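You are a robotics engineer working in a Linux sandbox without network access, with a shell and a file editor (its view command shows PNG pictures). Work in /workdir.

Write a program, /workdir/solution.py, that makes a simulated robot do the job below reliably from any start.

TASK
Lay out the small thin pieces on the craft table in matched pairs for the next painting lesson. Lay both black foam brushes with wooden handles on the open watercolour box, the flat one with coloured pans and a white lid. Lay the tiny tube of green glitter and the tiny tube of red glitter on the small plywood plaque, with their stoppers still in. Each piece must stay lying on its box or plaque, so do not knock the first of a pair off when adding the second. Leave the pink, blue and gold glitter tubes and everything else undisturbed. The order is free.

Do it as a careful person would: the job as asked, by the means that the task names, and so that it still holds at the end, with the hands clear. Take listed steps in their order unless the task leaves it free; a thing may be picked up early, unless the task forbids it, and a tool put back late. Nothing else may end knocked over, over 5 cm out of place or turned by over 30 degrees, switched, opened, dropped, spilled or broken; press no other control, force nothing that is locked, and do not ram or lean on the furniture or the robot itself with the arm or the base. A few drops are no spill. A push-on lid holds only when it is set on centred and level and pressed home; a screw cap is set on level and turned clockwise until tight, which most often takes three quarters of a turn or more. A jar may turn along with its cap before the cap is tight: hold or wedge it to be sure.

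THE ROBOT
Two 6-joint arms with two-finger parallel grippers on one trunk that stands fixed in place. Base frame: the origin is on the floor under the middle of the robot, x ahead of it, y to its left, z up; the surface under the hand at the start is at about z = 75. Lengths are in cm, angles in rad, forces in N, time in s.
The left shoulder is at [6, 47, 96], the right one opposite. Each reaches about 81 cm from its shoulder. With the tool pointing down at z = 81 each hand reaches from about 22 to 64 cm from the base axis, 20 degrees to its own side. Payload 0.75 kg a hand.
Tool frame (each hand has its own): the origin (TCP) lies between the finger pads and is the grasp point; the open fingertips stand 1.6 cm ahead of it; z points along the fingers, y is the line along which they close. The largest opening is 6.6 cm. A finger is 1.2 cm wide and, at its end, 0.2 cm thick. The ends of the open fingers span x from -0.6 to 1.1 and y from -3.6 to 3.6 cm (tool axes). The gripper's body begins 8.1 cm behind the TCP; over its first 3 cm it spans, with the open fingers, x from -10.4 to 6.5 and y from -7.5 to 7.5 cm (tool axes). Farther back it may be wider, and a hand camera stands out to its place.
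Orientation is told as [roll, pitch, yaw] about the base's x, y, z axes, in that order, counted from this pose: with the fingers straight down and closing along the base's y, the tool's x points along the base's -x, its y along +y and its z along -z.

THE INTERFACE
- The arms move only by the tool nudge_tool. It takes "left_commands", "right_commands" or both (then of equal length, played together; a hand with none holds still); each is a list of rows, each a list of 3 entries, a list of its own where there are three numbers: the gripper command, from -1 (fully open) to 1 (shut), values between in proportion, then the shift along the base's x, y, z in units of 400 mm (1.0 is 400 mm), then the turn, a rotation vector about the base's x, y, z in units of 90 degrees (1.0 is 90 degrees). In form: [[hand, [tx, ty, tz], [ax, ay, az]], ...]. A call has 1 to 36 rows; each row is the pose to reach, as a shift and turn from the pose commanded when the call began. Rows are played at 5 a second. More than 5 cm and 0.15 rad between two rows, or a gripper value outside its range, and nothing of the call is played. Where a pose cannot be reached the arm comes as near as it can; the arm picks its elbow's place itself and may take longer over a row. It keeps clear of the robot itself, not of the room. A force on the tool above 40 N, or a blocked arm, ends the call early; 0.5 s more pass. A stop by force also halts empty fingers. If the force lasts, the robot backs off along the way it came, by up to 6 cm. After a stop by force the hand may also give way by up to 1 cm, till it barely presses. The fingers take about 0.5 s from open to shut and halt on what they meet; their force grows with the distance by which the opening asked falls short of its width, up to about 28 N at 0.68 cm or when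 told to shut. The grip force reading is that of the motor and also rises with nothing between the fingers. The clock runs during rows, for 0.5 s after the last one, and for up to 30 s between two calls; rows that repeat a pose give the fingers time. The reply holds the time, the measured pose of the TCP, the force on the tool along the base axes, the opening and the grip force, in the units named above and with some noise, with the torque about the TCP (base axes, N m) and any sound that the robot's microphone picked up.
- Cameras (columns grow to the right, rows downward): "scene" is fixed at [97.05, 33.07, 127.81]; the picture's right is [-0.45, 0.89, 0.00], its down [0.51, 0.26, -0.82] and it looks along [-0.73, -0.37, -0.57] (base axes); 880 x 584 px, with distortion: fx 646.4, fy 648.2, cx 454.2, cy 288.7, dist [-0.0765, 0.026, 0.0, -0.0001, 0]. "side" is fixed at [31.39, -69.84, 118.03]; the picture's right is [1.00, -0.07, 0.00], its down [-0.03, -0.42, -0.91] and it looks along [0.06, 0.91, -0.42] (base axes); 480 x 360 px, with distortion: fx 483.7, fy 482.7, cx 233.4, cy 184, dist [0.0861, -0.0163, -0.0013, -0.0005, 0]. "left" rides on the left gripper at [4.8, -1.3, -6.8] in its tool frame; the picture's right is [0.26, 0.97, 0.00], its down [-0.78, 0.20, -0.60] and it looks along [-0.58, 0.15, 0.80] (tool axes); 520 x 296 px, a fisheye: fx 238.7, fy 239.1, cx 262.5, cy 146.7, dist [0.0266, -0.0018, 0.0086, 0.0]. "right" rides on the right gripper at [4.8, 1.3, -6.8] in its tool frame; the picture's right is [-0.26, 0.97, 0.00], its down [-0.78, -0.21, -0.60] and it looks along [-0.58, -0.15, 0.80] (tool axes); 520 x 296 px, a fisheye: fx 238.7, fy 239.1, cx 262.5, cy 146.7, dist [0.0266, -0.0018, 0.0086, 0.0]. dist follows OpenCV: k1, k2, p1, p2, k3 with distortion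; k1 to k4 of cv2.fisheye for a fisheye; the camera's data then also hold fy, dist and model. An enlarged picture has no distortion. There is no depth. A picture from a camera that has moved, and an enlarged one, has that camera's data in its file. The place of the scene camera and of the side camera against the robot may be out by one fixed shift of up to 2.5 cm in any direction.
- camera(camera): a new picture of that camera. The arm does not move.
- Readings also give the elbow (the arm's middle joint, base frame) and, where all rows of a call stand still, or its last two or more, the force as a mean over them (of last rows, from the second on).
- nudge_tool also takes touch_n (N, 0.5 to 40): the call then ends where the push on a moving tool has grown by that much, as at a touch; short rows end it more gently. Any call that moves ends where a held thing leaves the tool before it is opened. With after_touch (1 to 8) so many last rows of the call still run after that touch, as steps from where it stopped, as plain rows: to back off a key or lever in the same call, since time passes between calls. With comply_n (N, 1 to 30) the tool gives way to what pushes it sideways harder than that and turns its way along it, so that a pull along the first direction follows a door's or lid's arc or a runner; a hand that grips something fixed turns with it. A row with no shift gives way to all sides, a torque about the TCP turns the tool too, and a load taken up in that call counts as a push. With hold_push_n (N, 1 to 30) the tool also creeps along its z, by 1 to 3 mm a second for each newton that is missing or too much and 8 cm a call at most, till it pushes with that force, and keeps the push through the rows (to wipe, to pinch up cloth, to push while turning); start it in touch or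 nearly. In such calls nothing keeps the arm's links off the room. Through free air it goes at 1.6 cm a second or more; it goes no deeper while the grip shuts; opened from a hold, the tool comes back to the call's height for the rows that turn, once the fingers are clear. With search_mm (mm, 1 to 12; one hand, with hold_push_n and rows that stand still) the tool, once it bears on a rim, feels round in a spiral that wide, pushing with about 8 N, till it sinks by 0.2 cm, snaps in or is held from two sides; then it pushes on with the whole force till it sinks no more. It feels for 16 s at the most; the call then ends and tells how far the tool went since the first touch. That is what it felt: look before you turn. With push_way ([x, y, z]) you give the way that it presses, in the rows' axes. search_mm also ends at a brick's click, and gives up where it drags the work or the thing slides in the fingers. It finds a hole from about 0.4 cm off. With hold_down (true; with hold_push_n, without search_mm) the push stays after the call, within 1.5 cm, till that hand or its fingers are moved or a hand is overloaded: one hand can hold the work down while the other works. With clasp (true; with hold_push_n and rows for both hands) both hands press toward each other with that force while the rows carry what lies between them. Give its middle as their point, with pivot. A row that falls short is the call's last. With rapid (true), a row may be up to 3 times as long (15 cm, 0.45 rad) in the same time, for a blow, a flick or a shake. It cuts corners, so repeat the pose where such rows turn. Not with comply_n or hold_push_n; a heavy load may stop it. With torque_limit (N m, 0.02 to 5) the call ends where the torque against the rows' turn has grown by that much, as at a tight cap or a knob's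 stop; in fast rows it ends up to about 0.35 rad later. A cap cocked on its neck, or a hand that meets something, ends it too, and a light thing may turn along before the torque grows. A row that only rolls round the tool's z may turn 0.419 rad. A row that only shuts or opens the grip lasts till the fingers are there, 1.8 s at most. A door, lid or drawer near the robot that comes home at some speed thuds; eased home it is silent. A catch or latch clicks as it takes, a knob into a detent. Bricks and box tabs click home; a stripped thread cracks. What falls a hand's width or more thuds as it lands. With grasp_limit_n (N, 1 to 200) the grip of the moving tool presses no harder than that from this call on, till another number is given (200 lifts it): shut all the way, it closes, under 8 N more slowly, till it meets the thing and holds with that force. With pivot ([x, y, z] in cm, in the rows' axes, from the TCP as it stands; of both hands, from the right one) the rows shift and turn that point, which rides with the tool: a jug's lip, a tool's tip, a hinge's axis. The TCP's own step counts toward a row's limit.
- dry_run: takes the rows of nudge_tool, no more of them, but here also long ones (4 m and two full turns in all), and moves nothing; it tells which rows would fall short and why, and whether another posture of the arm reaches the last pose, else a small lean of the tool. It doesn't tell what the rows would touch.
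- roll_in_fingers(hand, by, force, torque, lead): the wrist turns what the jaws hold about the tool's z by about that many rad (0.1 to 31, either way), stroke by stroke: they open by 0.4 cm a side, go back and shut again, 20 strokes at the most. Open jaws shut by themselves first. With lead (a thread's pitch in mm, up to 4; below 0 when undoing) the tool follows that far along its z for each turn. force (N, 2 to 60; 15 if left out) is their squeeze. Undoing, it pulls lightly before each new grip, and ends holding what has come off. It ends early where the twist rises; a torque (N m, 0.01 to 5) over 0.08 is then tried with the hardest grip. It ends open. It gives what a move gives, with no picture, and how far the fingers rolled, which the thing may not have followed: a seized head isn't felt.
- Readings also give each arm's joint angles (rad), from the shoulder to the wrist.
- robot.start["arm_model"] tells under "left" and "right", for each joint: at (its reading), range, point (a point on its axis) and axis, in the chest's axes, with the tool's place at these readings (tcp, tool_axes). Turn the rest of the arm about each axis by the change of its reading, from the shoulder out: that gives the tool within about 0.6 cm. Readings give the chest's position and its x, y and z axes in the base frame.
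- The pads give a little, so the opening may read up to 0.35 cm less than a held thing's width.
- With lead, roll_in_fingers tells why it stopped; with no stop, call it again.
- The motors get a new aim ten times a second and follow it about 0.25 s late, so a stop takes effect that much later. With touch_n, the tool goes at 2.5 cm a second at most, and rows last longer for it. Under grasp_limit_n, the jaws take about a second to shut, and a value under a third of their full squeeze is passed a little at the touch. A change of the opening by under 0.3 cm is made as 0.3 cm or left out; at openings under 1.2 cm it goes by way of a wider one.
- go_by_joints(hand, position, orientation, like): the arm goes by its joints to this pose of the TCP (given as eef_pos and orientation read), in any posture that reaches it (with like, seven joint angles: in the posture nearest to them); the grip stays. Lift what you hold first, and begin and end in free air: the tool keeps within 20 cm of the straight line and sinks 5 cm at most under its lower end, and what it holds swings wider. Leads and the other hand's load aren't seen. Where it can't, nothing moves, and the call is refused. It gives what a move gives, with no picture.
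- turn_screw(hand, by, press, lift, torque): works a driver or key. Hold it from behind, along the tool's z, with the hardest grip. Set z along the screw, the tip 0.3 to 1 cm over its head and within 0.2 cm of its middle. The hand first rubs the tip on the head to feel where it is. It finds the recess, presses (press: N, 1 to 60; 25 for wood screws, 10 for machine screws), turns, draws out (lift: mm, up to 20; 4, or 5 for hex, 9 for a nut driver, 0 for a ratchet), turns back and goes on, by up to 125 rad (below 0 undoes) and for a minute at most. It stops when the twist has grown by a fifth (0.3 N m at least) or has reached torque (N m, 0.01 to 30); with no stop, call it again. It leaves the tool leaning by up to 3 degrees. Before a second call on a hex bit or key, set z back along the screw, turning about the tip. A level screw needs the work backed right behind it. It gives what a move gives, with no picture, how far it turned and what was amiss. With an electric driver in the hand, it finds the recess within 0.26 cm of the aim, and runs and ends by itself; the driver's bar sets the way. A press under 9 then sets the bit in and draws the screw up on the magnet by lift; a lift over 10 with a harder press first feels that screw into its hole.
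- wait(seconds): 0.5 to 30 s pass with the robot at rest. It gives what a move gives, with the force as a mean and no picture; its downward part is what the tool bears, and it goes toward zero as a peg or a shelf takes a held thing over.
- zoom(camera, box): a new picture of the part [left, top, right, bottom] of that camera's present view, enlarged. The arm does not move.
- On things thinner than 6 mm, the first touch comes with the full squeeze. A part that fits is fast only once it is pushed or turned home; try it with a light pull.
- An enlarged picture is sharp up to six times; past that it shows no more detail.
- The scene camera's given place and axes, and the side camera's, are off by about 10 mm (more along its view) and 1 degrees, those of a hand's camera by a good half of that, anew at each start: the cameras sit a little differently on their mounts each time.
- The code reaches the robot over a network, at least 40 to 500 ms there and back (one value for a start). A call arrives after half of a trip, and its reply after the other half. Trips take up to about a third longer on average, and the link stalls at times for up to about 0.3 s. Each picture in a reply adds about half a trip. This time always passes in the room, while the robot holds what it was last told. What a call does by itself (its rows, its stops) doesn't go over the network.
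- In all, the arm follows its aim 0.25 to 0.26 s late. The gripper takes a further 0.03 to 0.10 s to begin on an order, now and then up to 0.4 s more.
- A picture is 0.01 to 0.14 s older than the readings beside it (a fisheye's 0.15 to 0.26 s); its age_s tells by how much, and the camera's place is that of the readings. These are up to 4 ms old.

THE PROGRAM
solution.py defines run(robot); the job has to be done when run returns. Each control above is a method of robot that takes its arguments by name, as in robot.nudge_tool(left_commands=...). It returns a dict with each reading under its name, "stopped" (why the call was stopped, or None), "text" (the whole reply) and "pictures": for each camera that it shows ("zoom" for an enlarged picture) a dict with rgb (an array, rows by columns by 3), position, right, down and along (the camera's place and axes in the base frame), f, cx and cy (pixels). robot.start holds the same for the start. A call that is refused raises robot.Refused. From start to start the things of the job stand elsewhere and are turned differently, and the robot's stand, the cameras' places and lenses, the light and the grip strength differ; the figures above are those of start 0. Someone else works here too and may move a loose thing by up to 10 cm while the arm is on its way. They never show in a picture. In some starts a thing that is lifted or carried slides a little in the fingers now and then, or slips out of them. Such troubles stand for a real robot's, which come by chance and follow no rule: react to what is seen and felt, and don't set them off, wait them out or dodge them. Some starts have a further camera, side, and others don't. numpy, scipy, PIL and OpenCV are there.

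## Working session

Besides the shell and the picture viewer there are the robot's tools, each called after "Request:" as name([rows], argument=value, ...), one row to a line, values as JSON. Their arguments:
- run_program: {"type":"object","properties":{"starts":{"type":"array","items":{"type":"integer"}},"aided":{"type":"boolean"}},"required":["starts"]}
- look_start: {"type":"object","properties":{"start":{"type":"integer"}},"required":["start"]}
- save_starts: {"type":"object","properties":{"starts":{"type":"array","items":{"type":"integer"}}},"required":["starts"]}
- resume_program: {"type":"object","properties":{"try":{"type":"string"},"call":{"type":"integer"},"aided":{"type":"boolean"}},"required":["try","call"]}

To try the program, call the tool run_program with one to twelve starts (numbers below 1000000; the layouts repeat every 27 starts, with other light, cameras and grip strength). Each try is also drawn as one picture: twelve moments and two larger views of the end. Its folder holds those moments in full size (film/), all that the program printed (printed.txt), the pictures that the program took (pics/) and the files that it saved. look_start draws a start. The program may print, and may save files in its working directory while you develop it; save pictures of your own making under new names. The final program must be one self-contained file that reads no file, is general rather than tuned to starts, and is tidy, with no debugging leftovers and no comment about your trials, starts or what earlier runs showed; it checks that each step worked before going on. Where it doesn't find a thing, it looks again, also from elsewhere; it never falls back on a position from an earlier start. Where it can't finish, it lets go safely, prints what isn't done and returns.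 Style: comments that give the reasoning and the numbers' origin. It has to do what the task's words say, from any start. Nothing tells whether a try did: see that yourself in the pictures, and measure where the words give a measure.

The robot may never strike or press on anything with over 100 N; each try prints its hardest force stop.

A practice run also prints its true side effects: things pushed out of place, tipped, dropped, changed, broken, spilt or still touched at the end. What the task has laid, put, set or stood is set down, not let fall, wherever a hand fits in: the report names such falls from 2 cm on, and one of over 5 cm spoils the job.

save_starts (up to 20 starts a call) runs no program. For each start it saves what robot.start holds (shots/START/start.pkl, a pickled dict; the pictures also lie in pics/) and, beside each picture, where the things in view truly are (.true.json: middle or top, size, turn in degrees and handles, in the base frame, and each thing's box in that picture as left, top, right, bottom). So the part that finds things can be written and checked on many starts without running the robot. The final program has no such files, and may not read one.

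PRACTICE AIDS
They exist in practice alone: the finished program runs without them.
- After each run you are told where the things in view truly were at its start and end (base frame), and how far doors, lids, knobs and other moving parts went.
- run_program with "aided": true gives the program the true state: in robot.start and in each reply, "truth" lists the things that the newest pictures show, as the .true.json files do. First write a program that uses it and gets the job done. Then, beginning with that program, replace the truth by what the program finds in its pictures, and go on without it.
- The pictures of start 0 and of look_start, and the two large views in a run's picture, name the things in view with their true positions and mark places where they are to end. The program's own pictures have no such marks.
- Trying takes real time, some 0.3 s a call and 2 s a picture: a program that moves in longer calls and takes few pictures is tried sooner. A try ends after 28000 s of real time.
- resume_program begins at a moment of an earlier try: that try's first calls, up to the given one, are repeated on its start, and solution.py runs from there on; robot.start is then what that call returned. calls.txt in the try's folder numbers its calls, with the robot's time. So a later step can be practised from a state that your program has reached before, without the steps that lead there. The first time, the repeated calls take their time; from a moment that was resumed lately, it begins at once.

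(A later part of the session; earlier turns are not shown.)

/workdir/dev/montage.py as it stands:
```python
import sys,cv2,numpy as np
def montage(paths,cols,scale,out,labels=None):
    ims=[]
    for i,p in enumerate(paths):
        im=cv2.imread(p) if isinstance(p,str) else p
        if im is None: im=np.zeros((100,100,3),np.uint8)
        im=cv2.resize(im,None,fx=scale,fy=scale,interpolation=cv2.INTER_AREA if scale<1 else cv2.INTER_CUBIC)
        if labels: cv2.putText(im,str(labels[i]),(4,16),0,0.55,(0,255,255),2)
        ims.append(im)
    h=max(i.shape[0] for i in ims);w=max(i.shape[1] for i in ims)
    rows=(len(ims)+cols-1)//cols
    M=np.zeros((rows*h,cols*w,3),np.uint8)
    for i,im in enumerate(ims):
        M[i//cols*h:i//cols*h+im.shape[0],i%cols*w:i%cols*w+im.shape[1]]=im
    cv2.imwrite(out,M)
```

```bash
cd /workdir/dev; cat p4.py
```

```text
# ---------------------------------------------------------------------------------------------
# Planning
# ---------------------------------------------------------------------------------------------

OPENING = 2.8        # the fingers' gap on the way down to a piece
# A piece may pivot in the fingers. At 25 degrees a brush's end hangs 2.7 cm low, and it must still
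# clear its mate (1.2 cm). More height than that would only make a slip worse.
LIFT = 4.3
CARRY = TABLE + 0.4 + LIFT
# The hand's outermost corners from the tip, in tool axes: the fingers' bulge, the camera, the
# fingers' rail and the motor's housing.
HAND = np.vstack([grid([-2.8, 2.8], [-4, 4], [-6.5]), grid([5.5], [-2.8, 2.8], [-7.5]),
                  grid([-3, 3], [-7.5, 7.5], [-9.7]), grid([6.1, -7, -10.8], [-3, 3], [-9.8])])

Plan = namedtuple('Plan', 'cost arm piece grasp spot')


def raised(poses, by):
    return poses + np.array([0, 0, by, 0, 0, 0])


def backed(pose, by):
    """The pose drawn back along the fingers till it is so much higher; they then hide nothing."""
    along = hand_axes(pose)[:, 2]
    return pose + np.append(by * along / along[2], [0, 0, 0])


def at_height(pose, z):
    return raised(pose, max(z - pose[2], 0))


def grasp_table(piece):
    """The ways to hold a piece: hand's yaw against it, roll, pitch, where along it, how deep."""
    grasps = grid([0, np.pi], np.radians([0, -10, 10]), np.radians(range(-40, 41, 8)), piece.GRIPS, [0])
    roll, pitch = grasps[:, 1], grasps[:, 2]
    grasps[:, 4] = (piece.HEIGHT - tip_height(roll, pitch, OPENING)) / (np.cos(roll) * np.cos(pitch))
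    return grasps


def tip_height(roll, pitch, opening):
    """The tip's height at which the lowest corner of a fingertip (1 x 0.2 cm) is just free."""
    return 0.12 + 0.5 * abs(np.sin(pitch)) + (opening / 2 + 0.2) * abs(np.sin(roll))


def hand_pose(spots, grasps, rolls, rest):
    """Hand poses that hold a piece `rest` above its spots (x, y, yaw, ground), row by row."""
    x, y, yaw, ground = spots.T[:4]
    turn, _, pitch, along, depth = grasps.T
    poses = np.array([x + along * np.cos(yaw), y + along * np.sin(yaw), ground + rest,
                      wrap(yaw + turn), rolls, pitch]).T
    poses[..., :3] += depth[..., None] * hand_axes(poses)[..., 2]
    return poses


def pick_pose(piece, spots, grasps):
    return hand_pose(spots, grasps, grasps[..., 1], piece.HEIGHT)


def place_pose(piece, spots, grasps, rolls):
    """The pose at which the piece, or else an opening finger, is about a millimetre off the ground."""
    rest = piece.HEIGHT + 0.1 + piece.WING * abs(np.sin(rolls - grasps[..., 1]))
    poses = hand_pose(spots, grasps, rolls, rest)
    poses[..., 2] = np.maximum(poses[..., 2], spots[..., 3] + tip_height(rolls, poses[..., 5], 2.0))
    return poses


def strain(arm, poses, slack=0.0):
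    """How unwelcome hand poses are for an arm; infinite where they are ruled out."""
    q = arm.joints_for(raised(poses, 2))
    upper, fore, _ = arm.links
    span = np.sqrt(upper ** 2 + fore ** 2 + 2 * upper * fore * np.cos(q[:, 2]))
    body = poses[:, None, :3] + HAND @ hand_axes(poses).transpose(0, 2, 1)
    x, height = body[..., 0], body[..., 2] - TABLE
    # The robot's base plate reaches to x = 17.5 and 8 cm above the table; a margin is added.
    in_plate = np.minimum(18.5 - x, 9.5 - height).max(1)
    # Things up to 12 cm tall stand at the back of the table, beyond the box and the plaque.
    beyond = np.hypot(x, body[..., 1]) - np.maximum(np.hypot(poses[:, :1], poses[:, 1:2]) + 2, 54)
    in_clutter = np.minimum(beyond, 14 - height).max(1)
    # Near full stretch (60.6 cm) friction reads as tens of newtons; a straight wrist flips over.
    cost = (np.maximum(span - 53, 0) / 2) ** 2 + (np.maximum(0.6 - q[:, 4], 0) / 0.2) ** 2
    cost += 0.6 * np.maximum(in_clutter, 0) ** 2 + np.maximum(in_plate + 1.5, 0) ** 2
    cost += np.maximum(5 - height.min(1), 0) ** 2 + np.maximum(abs(q[:, 5]) - 2.3, 0) * 3
    barred = (span > 57.6 + slack) | (q[:, 4] < 0.3 - 0.1 * slack) | (abs(q[:, 5]) > 2.8 + 0.1 * slack)
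    barred |= (abs(q[:, 3]) > 2.0) | (in_plate > 0) | (height.min(1) < 2.5)
    return np.where(barred, np.inf, cost)


def cheapest(cost, count):
    """The indices of the lowest finite costs, in order."""
    order = np.argsort(cost, axis=None)[:count]
    return zip(*np.unravel_index(order[np.isfinite(cost.flat[order])], cost.shape))


def passable(arm, *poses):
    """Whether the arm can go through these poses in straight lines."""
    path = np.vstack([poses[0]] + [arm.line(a, b, 2.0) for a, b in zip(poses, poses[1:])])
    smooth = abs(np.diff(arm.joints_for(path), axis=0)).max() < 0.5
    return smooth and np.isfinite(strain(arm, path, slack=1.2)).all()


def carry_route(start, goal):
    """Up, away from the base plate so that the hand has room to turn, and over to the goal."""
    route = [at_height(start, CARRY), raised(goal, LIFT)]
    if start[0] < 30:
        route.insert(1, np.concatenate([[32], route[0][1:]]))
    return route


# ---------------------------------------------------------------------------------------------
# The job
# ---------------------------------------------------------------------------------------------

class Job:
    # Where each hand stops (x, distance from the middle) to look: first, and if that was not enough.
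    TOURS = ((31, 8), (47, 12)), ((46, 24), (41, 2), (32, 18))

    def __init__(self, robot):
        self.robot = robot
        self.arms = [Arm(robot, 'left'), Arm(robot, 'right')]
        self.cloth = Cloth()
        box, plaque = self.supports = Box('watercolour box'), Plaque('plaque')
        self.pieces = [Tube('red glitter tube', plaque, RED_GLITTER),
                       Tube('green glitter tube', plaque, GREEN_GLITTER),
                       Brush('first foam brush', box), Brush('second foam brush', box)]
        for i, piece in enumerate(self.pieces):
            piece.mate, piece.under = self.pieces[i ^ 1], self.supports
        self.scene_error = np.zeros(6)
        self.views = []   # those of the last survey
        self.failed = []  # arm and hand pose of each move that did not work

    # ----- Looking -----

    def scene(self):
        """The fixed camera's view of the part of the table that the arms can reach."""
        whole = View(self.robot.start['pictures']['scene'])
        height, width = whole.rgb.shape[:2]
        corners = whole.project(grid([16, 68], [-38, 38], [TABLE]))
        box = np.clip([corners.min(0), corners.max(0)], 0, [width, height]).astype(int)
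        view = View(self.robot.zoom(camera='scene', box=box.ravel().tolist())['pictures']['zoom'])
        view.correct(self.scene_error)
        return view

    def look(self, arm):
        """A hand camera's view; it also brings the hand's true pose up to date."""
        view = arm.picture()
        if self.cloth.register(view):
            arm.error = view.error
        return view

    def tour(self, arm, stops, look):
        """Views from the parking place and from stops over the arm's half of the table."""
        arm.open_to(FULL_OPENING)
        views = [look(arm)]
        for x, y in stops:
            arm.go([x, arm.sign * y, arm.park[2], 0, 0, 0], step=3)
            views.append(look(arm))
        arm.go(arm.park, step=3)
        return views

    def calibrate(self):
        """Finds where the cameras and the fingertips truly are; gives the views that it took."""
        for arm in self.arms:
            arm.go(arm.park, step=3)
        scene, tours = self.scene(), [[], []]
        for stops in self.TOURS:
            for arm, views in zip(self.arms, tours):
                views += self.tour(arm, stops, Arm.picture)
                arm.find_mount(views)
            if self.cloth.adjust(scene, tours):
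                break
        self.scene_error = scene.error
        for arm, views in zip(self.arms, tours):
            arm.error = np.mean([view.error for view in views], 0)
        return [scene] + tours[0] + tours[1]

    def accept(self, thing, sights, enough):
        """Takes the best sight that is good enough and is not of a thing's twin."""
        for score, pose in best_first(sights):
            if score > enough and not thing.is_other(pose):
                thing.pose = pose
                return True
        return False

    def confirm(self, thing, views):
        """Whether a view shows the thing clearly near its last pose, which is then corrected."""
        return thing.pose is not None and self.accept(
            thing, [refine(thing, view, thing.pose) for view in views], thing.CLEAR)

    def find(self, thing, views):
        """Looks for the thing all over the table."""
        return self.accept(thing, search(thing, views), thing.CLEAR)

    def survey(self, views):
        """Brings all poses up to date, looking again from elsewhere while something is missing."""
        things = [*self.supports, *self.pieces]
        for stops in (*self.TOURS, None):
            self.views = views
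            last = {thing: thing.pose for thing in things}
            for group in (self.supports, self.pieces):
                for thing in group:
                    if thing in things and not self.confirm(thing, views):
                        thing.pose = None
                for thing in group:
                    if thing.pose is None and len(views) > 2:
                        self.find(thing, views)
            things = [thing for thing in things if thing.pose is None]
            if not things or stops is None:
                return
            for thing in things:
                thing.pose = last[thing]
            views = views + [view for arm in self.arms for view in self.tour(arm, stops, self.look)]

    # ----- Choosing -----

    def room(self, piece, spots):
        """The free space left between the other pieces and this one."""
        room = np.full(len(spots), np.inf)
        for other in self.pieces:
            if other is not piece and other.pose is not None:
                room = np.minimum(room, piece.gap(spots[:, :3], *other.discs()))
        return room

    def slots(self, piece):
        """Spots (x, y, yaw, height, cost) for the piece on its support, beside its mate."""
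        support, mate = piece.support, piece.mate
        spots = np.column_stack([placed(support.SLOTS, support.pose), support.SLOTS[:, 2] + support.pose[2]])
        cost = support.SLOTS[:, 3]
        if mate.done:
            beside = grid([0, -1.3, 1.3], [-support.SPACING, support.SPACING])
            spots = np.vstack([spots, np.column_stack([placed(beside, mate.pose), np.full(6, mate.pose[2])])])
            cost = np.append(cost + 1, 0.4 * abs(beside[:, 0])) + 10 * np.sin(spots[:, 2] - mate.pose[2]) ** 2
        spots, cost = np.vstack([spots, spots + [0, 0, np.pi]]), np.tile(cost, 2)
        room = self.room(piece, spots)
        rim = np.minimum(support.inside(spots[:, :2]) - 1.2, support.inside(placed(piece.ENDS, spots)).min(1))
        cost = cost + support.cost(spots[:, :2]) + 3 * excess(-room, -1.5) ** 2 + 20 * excess(-rim, -0.4) ** 2
        cost[(room < 0.3) | (rim < 0)] = np.inf
        spots = np.column_stack([spots, support.top(spots[:, :2]), cost])
        if not mate.done:
            # The spot beside it has to be reached as well, and the harder one is best taken first.
            grasps = grasp_table(piece)
            later = np.array([self.place_cost(arm, piece, spots, grasps) for arm in self.arms])
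            later = (later + (grasps[:, 2:3] / 0.35) ** 2).min((0, 2, 3))
            spots[:, 4] += 1.2 * np.minimum(later[np.arange(len(spots)) ^ 1], 60)
        return spots

    def free_spots(self, piece):
        """Spots on the bare cloth midway between the arms, where one can leave a piece for the other."""
        spots = grid([31, 34, 37, 40], np.arange(-12, 13, 3), np.radians(range(0, 360, 30)))
        room = self.room(piece, spots)
        points = placed(piece.DISCS, spots)
        for support in self.supports:
            if support.pose is not None:
                room = np.minimum(room, -support.inside(points).max(1) - 1.4)
        points = np.concatenate([points, np.full_like(points[..., :1], TABLE)], -1)
        bare = np.max([within(sample(view.tones, view.project(points), np.nan), CLOTH) for view in self.views], 0)
        cost = (abs(spots[:, 0] - 33) + abs(spots[:, 1])) / 4 + excess(-room, -3) ** 2
        cost[(room < 1.5) | (bare < 0.97)] = np.inf
        spots = np.column_stack([spots, np.full(len(spots), TABLE), cost])
        return spots[np.argsort(cost)[:40]]

    def effort(self, arm, poses):
        """The strain of hand poses, and more for those like one that has failed."""
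        cost = strain(arm, poses)
        for tried_by, pose in self.failed:
            near = np.linalg.norm(poses[:, :2] - pose[:2], axis=1) < 4
            alike = np.exp(-np.sum((wrap(poses[:, 3:] - pose[3:]) / 0.2) ** 2, 1))
            cost += 3 * (tried_by is arm) * near * alike
        return cost

    def pick_cost(self, arm, piece, source, grasps):
        """The cost of each grasp. An upright hand at the piece's middle is the surest."""
        poses = pick_pose(piece, np.tile(source, (len(grasps), 1)), grasps)
        return self.effort(arm, poses) + np.sum((grasps[:, 1:4] / [0.08, 0.35, 1.5]) ** 2, 1)

    def place_cost(self, arm, piece, spots, grasps):
        """The cost of each spot, grasp and roll."""
        shape = len(spots), len(grasps), len(piece.ROLLS)
        i, j, k = np.indices(shape).reshape(3, -1)
        spots, grasps, rolls = spots[i], grasps[j], piece.ROLLS[k]
        cost = spots[:, 4] + 4 * (rolls / piece.ROLLS.max()) ** 2
        cost[abs(rolls - grasps[:, 1]) * piece.WING > 0.6] = np.inf
        rows = np.isfinite(cost)
        if rows.any():
            cost[rows] += self.effort(arm, place_pose(piece, spots[rows], grasps[rows], rolls[rows]))
        return cost.reshape(shape)

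    def best(self, piece, source, spots):
        """The cheapest plan to take a piece from the source to one of the spots."""
        grasps = grasp_table(piece)
        cost = np.array([self.place_cost(arm, piece, spots, grasps)
                         + self.pick_cost(arm, piece, source, grasps)[:, None] for arm in self.arms])
        for a, s, g, r in cheapest(cost, 150):
            arm = self.arms[a]
            pick = pick_pose(piece, source, grasps[g])
            place = place_pose(piece, spots[s], grasps[g], piece.ROLLS[r])
            if passable(arm, arm.park, backed(pick, 8), pick, *carry_route(pick, place), backed(place, 8), arm.park):
                return Plan(cost[a, s, g, r], arm, piece, grasps[g], spots[s])
        return Plan(np.inf, None, piece, None, None)

    def plan(self, piece):
        """Straight to the support, or by way of a free spot where only the other arm does well there."""
        slots = self.slots(piece)
        direct = self.best(piece, piece.spot, slots)
        if direct.cost > 8:
            first = self.best(piece, piece.spot, self.free_spots(piece))
            if first.arm:
                second = self.best(piece, first.spot[:4], slots)
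                cost = first.cost + second.cost + 6
                if second.arm is not first.arm and cost < direct.cost:
                    return first._replace(cost=cost)
        return direct

    def next_plan(self):
        """The tubes go first: they can roll, and every later survey shows whether they have stayed."""
        for pair in (self.pieces[:2], self.pieces[2:]):
            plans = [self.plan(piece) for piece in pair
                     if piece.pose is not None and piece.support.pose is not None and not piece.done]
            plan = min(plans, key=lambda plan: plan.cost, default=None)
            if plan and plan.arm:
                return plan
        return None

    def aim(self, plan, grasp, spots):
        """The best of the spots for the piece as it is held, with the hand's pose for it."""
        arm, piece = plan.arm, plan.piece
        cost = self.place_cost(arm, piece, spots, grasp[None])[:, 0]
        # The planned spot is kept to unless another is much better.
        change = np.linalg.norm(spots[:, :2] - plan.spot[:2], axis=1) + 3 * abs(wrap(spots[:, 2] - plan.spot[2]))
        for s, r in cheapest(cost + np.minimum(change, 4)[:, None], 60):
            place = place_pose(piece, spots[s], grasp, piece.ROLLS[r])
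            if passable(arm, arm.pose, *carry_route(arm.pose, place), backed(place, 8), arm.park):
                return spots[s], place
        return None, None

    # ----- Moving -----

    def reach(self, arm, *goals, step=2.0):
        """Moves the hand, and notes a goal that it could not get to."""
        if arm.go(*goals, step=step):
            return True
        self.failed.append((arm, goals[-1]))
        return False

    def settle(self, arm, pose):
        """The last centimetre, slowly, and again until the camera shows the hand at its height."""
        for _ in range(3):
            if not self.reach(arm, pose, step=0.4):
                return False
            self.look(arm)
            if abs(arm.pose[2] - pose[2]) < 0.12:
                break
        return True

    def fetch(self, plan):
        """Takes the piece; gives the grasp as it came out, or None."""
        arm, piece, grasp = plan.arm, plan.piece, plan.grasp.copy()
        arm.open_to(OPENING)
        for height, step in ((8, 3), (3.5, 1.5), (1.5, 0.8)):
            if not self.reach(arm, backed(pick_pose(piece, piece.spot, grasp), height), step=step):
                return None
            if not self.accept(piece, [refine(piece, self.look(arm), piece.pose, rough=height > 5)], piece.FAINT):
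                return None
        pick = pick_pose(piece, piece.spot, grasp)
        if not self.settle(arm, pick):
            return None
        arm.open_to(0, grasp_limit_n=12)
        if not arm.holding:
            self.failed.append((arm, pick))
            return None
        grasp[3] += (arm.pose - pick)[:2] @ heading(piece.pose[2])
        grasp[4] -= arm.pose[2] - pick[2]
        grasp[1:3] = arm.pose[4:]
        return grasp

    def carry(self, plan, grasp, spots):
        """Carries the piece to above the best of the spots; gives that spot and the place pose."""
        spot, place = self.aim(plan, grasp, spots)
        if place is not None and self.reach(plan.arm, *carry_route(plan.arm.pose, place)) and plan.arm.holding:
            return spot, place
        return None, None

    def deliver(self, plan, grasp):
        """Brings the piece to above its support, as the cameras show it on arrival."""
        arm, piece, support = plan.arm, plan.piece, plan.piece.support
        source, unmoved = arm.pose, False
        for _ in range(4):
            spot, place = self.carry(plan, grasp, self.slots(piece))
            if place is None:
                break
            views = [self.look(arm), self.scene()]
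            if unmoved or any(refine(support, view, support.pose, rough=False).score > support.FAINT for view in views):
                return spot, place
            # The support has been moved, or the hand hides it: draw back and look.
            if not self.reach(arm, at_height(source, CARRY), raised(source, 7)):
                break
            self.views = views + [self.look(arm), self.scene()]
            before = support.pose
            if not (self.confirm(support, self.views[2:]) or self.find(support, self.views)):
                break
            unmoved = np.linalg.norm(support.pose[:2] - before[:2]) < 1
            if not (self.confirm(piece.mate, self.views[2:]) or self.find(piece.mate, self.views)):
                break
        return None, None

    def lay(self, plan, grasp):
        """Lowers the held piece onto its support; failing that, onto a free spot or where it was."""
        arm, piece = plan.arm, plan.piece
        source = np.append(piece.spot, 0)
        spot, place = self.deliver(plan, grasp) if plan.spot[3] > TABLE else (None, None)
        if place is None and arm.holding:
            spot, place = self.carry(plan, grasp, self.free_spots(piece))
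        if place is None and arm.holding:
            spot, place = self.carry(plan, grasp, source[None])
        if place is not None and self.reach(arm, raised(place, 1.0), step=0.7):
            self.look(arm)
            self.settle(arm, place)
            piece.pose = spot[:3]

    def retire(self, arm):
        """Lets go, draws the fingers out and parks; gives a view of the place it has left."""
        if arm.holding:
            # After a mishap the piece may still be in the air.
            pose = arm.pose
            drop = pose[2] - self.pieces[0].ground(pose[:2]) - 0.7
            if drop > 0.8:
                arm.go(raised(pose, -drop), step=0.5)
        if arm.grip > 0.9:
            arm.open_to(arm.width + 0.9, rows=3)
        pose = arm.pose
        if pose[2] < TABLE + 7:
            arm.go(backed(pose, 1.5), step=0.5)
            arm.go(backed(pose, TABLE + 9 - pose[2]))
        view = self.look(arm)
        arm.go(arm.park, step=3)
        return view

    def work(self):
        self.survey(self.calibrate())
        for _ in range(16):
            plan = self.next_plan()
            if plan is None:
                return
            grasp = self.fetch(plan)
            if grasp is not None:
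                self.lay(plan, grasp)
            self.survey([self.retire(plan.arm), self.scene()])
```

```bash
cd /workdir/dev; cat data.py; cat sum.sh; ls ../runs | tail -20; ls ../runs/011_start112; cat ../runs/011_start112/log.txt | sed -n 1,400p | cut -c1-200 | awk '/PLAN/{c++} c>=2' | head -220
```

```text
import sys,pickle,glob,time; sys.path.insert(0,'/workdir/dev')
exec(''.join(open(f'/workdir/dev/p{i}.py').read() for i in (1,2,3,4)))
np.set_printoptions(precision=2,suppress=True,linewidth=220)
_t=open('/workdir/dev/tail.py').read(); exec(_t[_t.index('def true_poses'):_t.index('class Dev')])
def load(run):
    out=[]
    for d in pickle.load(open(f'/workdir/runs/{run}/views.pkl','rb')):
        v=View.__new__(View); v.__dict__.update(d); v.rgb=cv2.imdecode(d['png'],1); v.hidden=cv2.imdecode(d['hid'],0); v.run=run; del v.png; out.append(v)
    return out
def runs(*pats): return sorted(p.split('/')[-2] for pat in pats for p in glob.glob(f'/workdir/runs/{pat}/views.pkl'))
from montage import montage
def things():
    b,p=Box('box'),Plaque('plaque')
    return [b,p,Tube('red',p,RED_GLITTER),Tube('green',p,GREEN_GLITTER),Brush('brush',b)]
def truths(V):
    """per view: name -> list of (pose, z); carries things out of view over from earlier views"""
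    TH=things(); last={}; out=[]
    T0=[v for v in V if v.side=='scene'][0].truth
    for T in [T0]+[v.truth for v in V[:6]]+[v.truth for v in V]:
        cur={}
        for th in (TH[0],TH[1],TH[4]): cur[th.name]=[(p,t['centre'][2]) for p,t in true_poses(T,th)]
        tb=[(p+[*(-.37*heading(p[2])),0],t['centre'][2]) for p,t in true_poses(T,TH[2]) if not(p[0]>55 and p[1]>0 and t['centre'][2]<76.1)]
        if len(tb)==2 and 'red' not in last: tb.sort(key=lambda c:c[0][1]); cur['red']=tb[:1]; cur['green']=tb[1:]
        elif 'red' in last and tb:
            d=lambda c,n:np.sqrt(np.linalg.norm(c[0][:2]-last[n][0][0][:2]))
            if len(tb)==2:
                if d(tb[0],'red')+d(tb[1],'green')>d(tb[1],'red')+d(tb[0],'green'): tb=tb[::-1]
                cur['red']=tb[:1]; cur['green']=tb[1:]
            else:
                n=min(('red','green'),key=lambda n:d(tb[0],n))
                if d(tb[0],n)<1: cur[n]=tb
        last={**last,**{k:x for k,x in cur.items() if x and (k!='brush' or len(x)==2)}}; out.append(dict(last))
    return out[7:]
cd /workdir/runs; for r in $1*; do echo == $r; grep -E "^PLAN|NO |STOP|SOUND|False [[]|END|aim None|FAULT|grasp None" $r/log.txt | cut -c1-110 | awk '/NO /{printf "%s ", $2; next} /^PLAN/{printf "\n%s %s %s %s: ",$2,$5,$6,($0~/ 75\.  /?"RELAY":""); next} {printf "<%s> ",$0}' | tr -s ' '; echo; done
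009_start115
009_start117
009_start119
009_start120
009_start127
009_start129
009_start130
009_start133
010_start109
010_start115
010_start130
010_start17
010_start2
010_start54
011_start112
011_start119
011_start120
011_start14
011_start2
011_start25
calls.txt
film
film.png
log.txt
pics
printed.txt
solution.py
views.pkl
PLAN green glitter tube right 3.5 [3.14 0.   0.42 0.   0.3 ] [ 51.6  -20.42   5.74  75.6    1.95]
   go r True [ 39.6  -11.4   83.32] err [-0.09  0.14 -0.06] [-0.4  -0.09  0.03] F 25 w 2.81
   look 56 [826, 784] 0.01 [-0.08  0.14  0.06] [-0.09  0.33  0.9 ] piece in hand [ 0.74 -0.37  8.65] z 75.6 dyaw 2 tilt 89
     see green  OK [0.71] [ 40.44 -14.75   4.99] vs truth [-0.06 -0.01] 0
   go r True [ 40.05 -13.37  78.82] err [ 0.04  0.13 -0.06] [ 0.06 -0.24  0.01] F 7 w 2.81
   look 58 [721, 700] 0.01 [-0.08  0.15  0.04] [-0.09  0.33  0.93] piece in hand [0.49 0.03 3.66] z 75.6 dyaw -1 tilt 89
     see green  OK [0.69] [ 40.49 -14.71   4.95] vs truth [-0.01  0.03] -2
   go r True [ 40.37 -14.18  76.82] err [-0.08 -0.01 -0.18] [-0.21 -0.13 -0.09] F 6 w 2.81
   look 60 [548, 526] 0.01 [-0.04  0.15  0.03] [-0.13  0.33  0.96] piece in hand [ 0.45 -0.07  1.32] z 75.6 dyaw 2 tilt 89
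     see green  OK [0.63] [ 40.44 -14.73   5.02] vs truth [-0.06  0.01] 2
   go r True [ 40.48 -14.85  75.32] err [-0.07 -0.01  0.09] [ 0.07 -0.12  0.14] F 22 w 2.81
   look 62 [513, 479] 0.01 [-0.03  0.12  0.02] [-0.11  0.36  0.93] piece in hand [ 0.32 -0.11 -0.07] z 75.6 dyaw -3 tilt 89
grasp [3.14 0.   0.42 0.07 0.22] 1.08
FAULT move [-4.19  2.23]
   aim [ 47.97 -18.77   5.21  75.6    5.29] [ 48.05 -18.9   76.1    2.07  -0.05   0.42]
   go r True [ 48.05 -18.9   80.4 ] err [-0.11 -0.1   0.07] [0.16 0.08 0.26] F 16 w 1.08
   look 65 [766, 724] 0.01 [-0.08  0.09  0.04] [-0.23  0.4   0.88] piece in hand [ 0.26 -0.02 -0.13] z 80.7 dyaw -0 tilt 88
   go r True [ 40.49 -14.92  82.4 ] err [-0.02  0.27  0.1 ] [ 0.3  -0.19 -0.08] F 8 w 1.08
   look 68 [738, 695] 0.01 [-0.08  0.11  0.05] [-0.16  0.35  0.92] piece in hand [ 0.19 -0.07  0.1 ] z 82.5 dyaw -3 tilt 92
     see plaque NO [0.08 0.08] [ 46.36 -19.76   3.9 ] 
     see plaque OK [0.77 0.77 0.77 0.77] [ 50.35 -22.01   3.9 ] vs truth [-0.05  0.09] -0
     see red gl OK [0.78 0.75] [ 43.32 -22.69   1.41] vs truth [-0.05 -0.06] 1
   aim [ 51.41 -20.45   5.74  75.6    1.95] [ 51.54 -20.53  76.1    2.59   0.     0.42]
   go r True [ 51.54 -20.53  80.4 ] err [-0.04 -0.06 -0.17] [0.05 0.21 0.13] F 19 w 1.08
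   look 71 [710, 667] 0.01 [-0.11  0.04  0.02] [-0.37  0.44  0.83] piece in hand [0.25 0.01 0.11] z 80.2 dyaw -1 tilt 91
   go r True [ 51.54 -20.53  77.1 ] err [-0.14 -0.26 -0.26] [-0.46  0.5  -0.18] F 6 w 1.08
   look 74 [708, 670] 0.01 [-0.1   0.03  0.  ] [-0.36  0.49  0.88] piece in hand [ 0.19 -0.01  0.1 ] z 76.8 dyaw -0 tilt 92
   go r True [ 51.54 -20.53  76.1 ] err [ 0.15 -0.1   0.08] [-0.27 -0.32  0.29] F 8 w 1.08
   look 76 [668, 635] 0.01 [-0.09  0.02  0.03] [-0.38  0.47  0.86] piece in hand [ 0.18 -0.05  0.08] z 76.2 dyaw -1 tilt 89
laid 76
   go r True [ 51.03 -20.32  77.71] err [ 0.01 -0.04 -0.03] [ 0.23 -0.   -0.06] F 19 w 1.99
   go r True [ 48.63 -18.85  84.  ] err [-0.12 -0.05 -0.07] [ 0.02 -0.05 -0.4 ] F 14 w 1.99
   look 80 [757, 718] 0.01 [-0.12  0.03  0.04] [-0.35  0.46  0.84] piece in hand [ 0.35 -0.18  8.61] z 76.2 dyaw 1 tilt 89
   go r True [ 34. -32.  92.] err [0.14 0.11 0.29] [ 0.56  0.17 -0.05] F 14 w 1.99
     see waterc OK [0.99 0.2 ] [53.85  0.48  3.08] vs truth [0.15 0.08] 0
     see plaque OK [0.75 0.69] [ 50.31 -22.11   3.9 ] vs truth [-0.09 -0.01] -1
     see red gl OK [0.76 0.05] [ 43.16 -22.69   1.35] vs truth [-0.2  -0.05] -2
     see green  OK [0.72 0.7 ] [ 51.56 -20.5    5.71] vs truth [0.08 0.01] -2
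     see first  OK [0.69 0.06] [41.32  6.24  4.69] vs truth [0.02 0.14] -2
     see second OK [0.74 0.  ] [31.52 13.92  4.24] vs truth [0.02 0.32] -0
survey 82 169.1 [('waterc', array([53.85,  0.48,  3.08])), ('plaque', array([ 50.31, -22.11,   3.9 ])), ('red gl', array([ 43.16, -22.69,   1.35])), ('green ', array([ 51.56, -20.5 ,   5.71])), ('firs
PLAN red glitter tube right 3.5 [0.   0.   0.42 0.   0.3 ] [ 49.88 -23.11   8.85  75.6    0.  ]
   go r True [ 43.92 -19.33  83.32] err [0.06 0.13 0.01] [ 0.27  0.21 -0.29] F 24 w 2.78
   look 85 [779, 741] 0.01 [-0.01  0.13  0.08] [0.04 0.3  0.95] piece in hand [ 0.57 -0.08  8.71] z 75.6 dyaw 2 tilt 89
     see red gl OK [0.75] [ 43.33 -22.65   1.39] vs truth [-0.04 -0.01] 0
   go r True [ 43.58 -21.23  78.82] err [-0.06  0.08 -0.06] [0.08 0.04 0.13] F 7 w 2.78
   look 87 [728, 704] 0.01 [-0.01  0.14  0.06] [0.02 0.29 0.96] piece in hand [ 0.41 -0.1   3.63] z 75.6 dyaw -0 tilt 89
     see red gl OK [0.71] [ 43.35 -22.59   1.41] vs truth [-0.02  0.04] 1
   go r True [ 43.43 -22.05  76.82] err [ 0.02 -0.09 -0.05] [-0.15  0.29  0.03] F 7 w 2.78
   look 89 [684, 664] 0.01 [-0.    0.14  0.07] [0.03 0.28 0.96] piece in hand [0.33 0.01 1.44] z 75.6 dyaw -1 tilt 89
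     see red gl OK [0.67] [ 43.34 -22.57   1.43] vs truth [-0.02  0.07] 2
   go r True [ 43.32 -22.69  75.32] err [-0.04  0.06  0.01] [-0.07  0.02  0.08] F 8 w 2.78
   look 91 [684, 661] 0.01 [-0.    0.13  0.03] [-0.01  0.29  0.97] piece in hand [ 0.44 -0.07 -0.13] z 75.6 dyaw -2 tilt 89
grasp [0.   0.   0.42 0.04 0.32] 1.1
FAULT move [-1.55  4.32]
   aim [ 48.34 -18.79   8.85  75.6    0.  ] [ 48.41 -18.84  76.01   2.57   0.     0.42]
   go r True [ 48.41 -18.84  80.31] err [ 0.01 -0.11 -0.01] [-0.1  -0.1   0.46] F 20 w 1.08
   look 94 [715, 681] 0.01 [-0.1   0.04  0.03] [-0.36  0.47  0.87] piece in hand [ 0.33 -0.    0.05] z 80.4 dyaw -1 tilt 91
   go r True [ 43.17 -22.63  82.31] err [-0.04  0.18  0.08] [-0.15 -0.03 -0.2 ] F 8 w 1.08
   look 97 [822, 791] 0.01 [-0.03  0.13  0.  ] [-0.03  0.38  0.94] piece in hand [ 0.43 -0.15 -0.18] z 82.7 dyaw -2 tilt 93
     see plaque NO [0.11 0.05] [ 48.77 -17.79   3.9 ] 
     see plaque OK [0.69 0.69 0.36] [ 50.52 -21.96   3.91] vs truth [0.12 0.14] -0
     see green  NO [0. 0.] [ 50.02 -16.18   5.71] 
     see green  OK [0.64 0.64] [ 51.28 -20.48   2.56] vs truth [-0.2   0.03] -2
   aim [ 49.59 -23.07   2.56  75.6    0.  ] [ 49.67 -23.12  76.01   2.56   0.     0.42]
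   go r True [ 49.67 -23.12  80.31] err [-0.05 -0.01  0.05] [-0.08  0.07 -0.06] F 18 w 1.08
   look 100 [739, 693] 0.01 [-0.11  0.04  0.01] [-0.37  0.48  0.89] piece in hand [ 0.3 -0.   0.1] z 80.4 dyaw -1 tilt 93
   go r True [ 49.67 -23.12  77.01] err [-0.09 -0.19 -0.29] [-0.08  0.31 -0.02] F 6 w 1.08
   look 103 [629, 602] 0.01 [-0.07  0.02  0.01] [-0.38  0.47  0.89] piece in hand [ 0.34 -0.01  0.06] z 76.8 dyaw -3 tilt 93
   go r True [ 49.67 -23.12  76.01] err [0.27 0.02 0.17] [-0.27 -0.41  0.12] F 17 w 1.08
   look 105 [624, 600] 0.01 [-0.1   0.02  0.03] [-0.41  0.46  0.87] piece in hand [0.35 0.   0.05] z 76.3 dyaw -1 tilt 90
   go r True [ 49.67 -23.12  76.01] err [0.24 0.03 0.08] [ 0.56 -0.24  0.42] F 6 w 1.08
   look 107 [605, 582] 0.01 [-0.07  0.04  0.01] [-0.36  0.42  0.85] piece in hand [0.36 0.05 0.04] z 76.2 dyaw -1 tilt 90
laid 107
   go r True [ 49.27 -22.74  77.57] err [-0.07 -0.03  0.05] [-0.   -0.   -0.06] F 19 w 1.99
   go r True [ 46.81 -21.17  84.  ] err [-0.06  0.18  0.02] [ 0.18 -0.26 -0.  ] F 9 w 1.99
   look 111 [799, 745] 0.01 [-0.12  0.02  0.02] [-0.38  0.49  0.86] piece in hand [0.59 0.09 8.86] z 76.2 dyaw -2 tilt 90
   go r True [ 34. -32.  92.] err [ 0.06 -0.09  0.17] [ 0.01  0.13 -0.2 ] F 15 w 1.99
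     see waterc OK [0.99 0.26] [53.86  0.48  3.08] vs truth [0.16 0.08] 0
     see plaque OK [0.68 0.67] [ 50.56 -21.95   3.92] vs truth [0.16 0.15] 1
     see red gl OK [0.73 0.63] [ 49.93 -23.12   2.54] vs truth [ 0.04 -0.02] -1
     see green  OK [0.73 0.7 ] [ 51.56 -20.51   2.57] vs truth [ 0.08 -0.01] -1
     see first  OK [0.69 0.03] [41.32  6.23  4.7 ] vs truth [0.02 0.13] -2
     see second OK [0.74 0.  ] [31.52 13.92  4.24] vs truth [0.02 0.32] -0
survey 113 228.7 [('waterc', array([53.86,  0.48,  3.08])), ('plaque', array([ 50.56, -21.95,   3.92])), ('red gl', array([ 49.93, -23.12,   2.54])), ('green ', array([ 51.56, -20.51,   2.57])), ('fir
PLAN second foam brush left 6.5 [0.   0.   0.42 0.3  0.3 ] [52.89  5.46  3.08 76.45  4.11]
   go l True [29.81 10.6  83.32] err [-0.03 -0.1  -0.3 ] [ 0.   -0.26 -0.06] F 16 w 2.81
   look 116 [401, 359] 0.03 [-0.51  0.38 -0.25] [-1.78  1.34  5.69] piece in hand [0.17 0.83 7.78] z 75.6 dyaw -1 tilt 1
     see second OK [0.73] [31.53 13.82  4.23] vs truth [0.03 0.22] -0
   go l True [30.74 12.28 78.82] err [-0.13  0.14 -0.2 ] [ 0.03 -0.37  0.25] F 6 w 2.81
   look 118 [379, 342] 0.02 [-0.49  0.41 -0.25] [-1.86  1.21  5.98] piece in hand [0.05 0.27 3.34] z 75.6 dyaw 0 tilt 1
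     see second OK [0.74] [31.61 13.94  4.24] vs truth [0.11 0.34] -0
   go l True [31.22 13.19 76.82] err [-0.07  0.11 -0.12] [-0.08 -0.26  0.31] F 6 w 2.81
   look 120 [389, 359] 0.02 [-0.5   0.4  -0.22] [-1.77  1.09  6.14] piece in hand [-0.07  0.19  1.21] z 75.6 dyaw 0 tilt 1
     see second OK [0.41] [31.96 13.92  4.33] vs truth [0.46 0.32] 5
   go l True [31.89 13.75 75.32] err [ 0.03 -0.13  0.05] [-0.06  0.22 -0.34] F 15 w 2.83
   look 122 [253, 232] 0.03 [-0.5   0.39 -0.27] [-1.71  1.06  6.16] piece in hand [-0.04 -0.39 -0.32] z 75.6 dyaw -5 tilt 1
grasp [0.   0.   0.41 0.4  0.32] 0.79
   aim [52.89  5.46  3.08 76.45  4.26] [52.61  5.44 77.    3.08  0.11  0.41]
   go l True [52.61  5.44 81.3 ] err [0.1  0.06 0.1 ] [ 0.07  0.17 -0.09] F 23 w 0.79
   look 125 [317, 279] 0.03 [0.04 0.46 0.06] [-3.07  2.28  5.33] piece in hand [ 0.02 -0.01 -0.19] z 81.9 dyaw -1 tilt 5
   go l True [52.61  5.44 78.  ] err [-0.04  0.17 -0.1 ] [-0.15 -0.19  0.  ] F 6 w 0.79
   look 128 [158, 142] 0.03 [0.08 0.54 0.04] [-3.12  2.08  5.54] piece in hand [-0.19  0.01 -0.1 ] z 77.9 dyaw -0 tilt 3
   go l True [52.61  5.44 77.  ] err [-0.01 -0.02  0.12] [0.35 0.45 0.02] F 19 w 0.79
   look 130 [257, 222] 0.03 [ 0.09  0.58 -0.05] [-3.18  2.14  5.46] piece in hand [-0.08  0.1  -0.32] z 77.3 dyaw -0 tilt 4
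laid 130
   go l True [51.98  5.6  78.57] err [-0.01 -0.   -0.23] [ 0.24 -0.   -0.13] F 23 w 1.68
   go l True [49.63  6.41 84.  ] err [ 0.04  0.06 -0.03] [ 0.16 -0.11  0.05] F 20 w 1.68
   look 134 [533, 455] 0.01 [-0.02  0.46  0.01] [-3.04  2.22  5.45] piece in hand [-0.19  0.05  7.65] z 77.0 dyaw -1 tilt 0
   go l True [34. 32. 92.] err [-0.06  0.    0.29] [ 0.14 -0.33 -0.33] F 12 w 1.68
     see waterc OK [0.71 0.67] [53.91  0.47  3.08] vs truth [0.21 0.07] 0
     see plaque OK [0.68 0.46] [ 50.56 -21.96   3.92] vs truth [0.16 0.14] 1
     see red gl OK [0.63 0.56] [ 49.69 -23.     2.53] vs truth [-0.2  0.1] -1
     see green  OK [0.7  0.59] [ 51.34 -20.46   2.57] vs truth [-0.15  0.04] -1
     see first  OK [0.69 0.09] [41.31  6.25  4.7 ] vs truth [0.01 0.15] -2
     see second OK [0.85 0.81] [52.52  5.39  3.06] vs truth [0.12 0.09] -1
survey 137 280.4 [('waterc', array([53.91,  0.47,  3.08])), ('plaque', array([ 50.56, -21.96,   3.92])), ('red gl', array([ 49.69, -23.  ,   2.53])), ('green ', array([ 51.34, -20.46,   2.57])), ('fir
PLAN first foam brush left 6.3 [ 0.    0.   -0.56  0.3   0.25] [53.55  1.99  6.2  76.45  0.53]
   go l True [41.39 10.82 83.38] err [ 0.17 -0.02 -0.28] [-0.42 -0.14  0.21] F 15 w 2.78
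   look 140 [606, 546] 0.02 [0.46 0.17 0.59] [-2.11  3.33  5.66] piece in hand [ 0.38 -0.46  9.21] z 75.6 dyaw 2 tilt 0
     see first  OK [0.74] [41.39  6.27  4.72] vs truth [0.09 0.17] -0
   go l True [41.37  8.02 78.88] err [-0.2   0.11 -0.24] [-0.23 -0.44  0.2 ] F 6 w 2.78
   look 142 [441, 407] 0.01 [0.6  0.24 0.55] [-1.89  3.29  5.94] piece in hand [-0.23 -0.01  3.66] z 75.6 dyaw 0 tilt 0
     see first  OK [0.74] [41.39  6.17  4.72] vs truth [0.09 0.07] -0
   go l True [41.39  6.67 76.88] err [ 0.1  -0.06 -0.01] [-0.25 -0.03 -0.17] F 13 w 2.78
   look 144 [320, 285] 0.02 [0.66 0.25 0.5 ] [-1.88  3.41  5.81] piece in hand [ 0.22 -0.25  1.32] z 75.6 dyaw 1 tilt 0
     see first  OK [0.7] [41.39  5.92  4.73] vs truth [ 0.09 -0.18] 0
   go l True [41.4   5.48 75.38] err [ 0.04 -0.08  0.01] [0.17 0.13 0.05] F 15 w 2.78
   look 146 [78, 64] 0.04 [0.65 0.27 0.49] [-2.    3.35  6.02] piece in hand [ 0.46 -0.11 -0.54] z 75.6 dyaw -0 tilt 0
grasp [ 0.    0.01 -0.56  0.45  0.22] 0.79
   aim [53.55  1.99  6.2  76.45  0.53] [54.11  1.9  77.27 -0.08 -0.23 -0.56]
   go l True [54.11  1.9  81.57] err [-0.08  0.01  0.11] [-0.01 -0.16 -0.16] F 18 w 0.79
   look 149 [442, 388] 0.03 [0.34 0.66 0.12] [-4.4   2.65  4.54] piece in hand [ 0.73 -0.13 -0.56] z 81.4 dyaw 0 tilt 16
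   go l True [54.11  1.9  78.27] err [-0.13 -0.08  0.24] [-0.22 -0.39 -0.16] F 23 w 0.79
   look 152 [268, 221] 0.03 [0.29 0.63 0.07] [-4.53  2.61  4.64] piece in hand [ 0.72 -0.1  -0.61] z 78.6 dyaw 1 tilt 14
   go l True [54.11  1.9  77.27] err [-0.08 -0.09 -0.02] [ 0.18 -0.08  0.03] F 20 w 0.79
   look 154 [85, 78] 0.05 [0.28 0.63 0.06] [-4.47  2.65  4.67] piece in hand [ 0.7  -0.13 -0.6 ] z 77.4 dyaw 1 tilt 13
laid 154
   go l True [53.15  2.19 78.79] err [ 0.01  0.1  -0.24] [0.25 0.1  0.09] F 26 w 1.7
   go l True [49.89  3.66 84.  ] err [-0.04 -0.04 -0.04] [-0.01  0.04  0.12] F 21 w 1.7
   look 158 [510, 434] 0.02 [0.2  0.59 0.06] [-4.35  2.59  4.68] piece in hand [1.27 3.43 6.71] z 77.0 dyaw 0 tilt 0
   go l True [34. 32. 92.] err [ 0.07 -0.24  0.23] [-0.39 -0.58 -0.66] F 13 w 1.7
     see waterc OK [0.63 0.42] [53.96  0.49  3.08] vs truth [0.26 0.09] 0
     see plaque OK [0.68 0.28] [ 50.56 -21.95   3.92] vs truth [0.16 0.15] 1
     see red gl OK [0.63 0.  ] [ 49.69 -23.     2.53] vs truth [-0.2  0.1] -1
     see green  OK [0.7 0. ] [ 51.33 -20.46   2.56] vs truth [-0.16  0.04] -1
     see first  OK [0.78 0.71] [53.13  1.88  6.2 ] vs truth [-0.07  0.08] 0
     see second OK [0.85 0.85] [52.64  5.35  3.06] vs truth [0.24 0.05] -1
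survey 160 322.5 [('waterc', array([53.96,  0.49,  3.08])), ('plaque', array([ 50.56, -21.95,   3.92])), ('red gl', array([ 49.69, -23.  ,   2.53])), ('green ', array([ 51.33, -20.46,   2.56])), ('fir
END [('red glitter tube', True), ('green glitter tube', True), ('first foam brush', True), ('second foam brush', True)]
MEM 340
```

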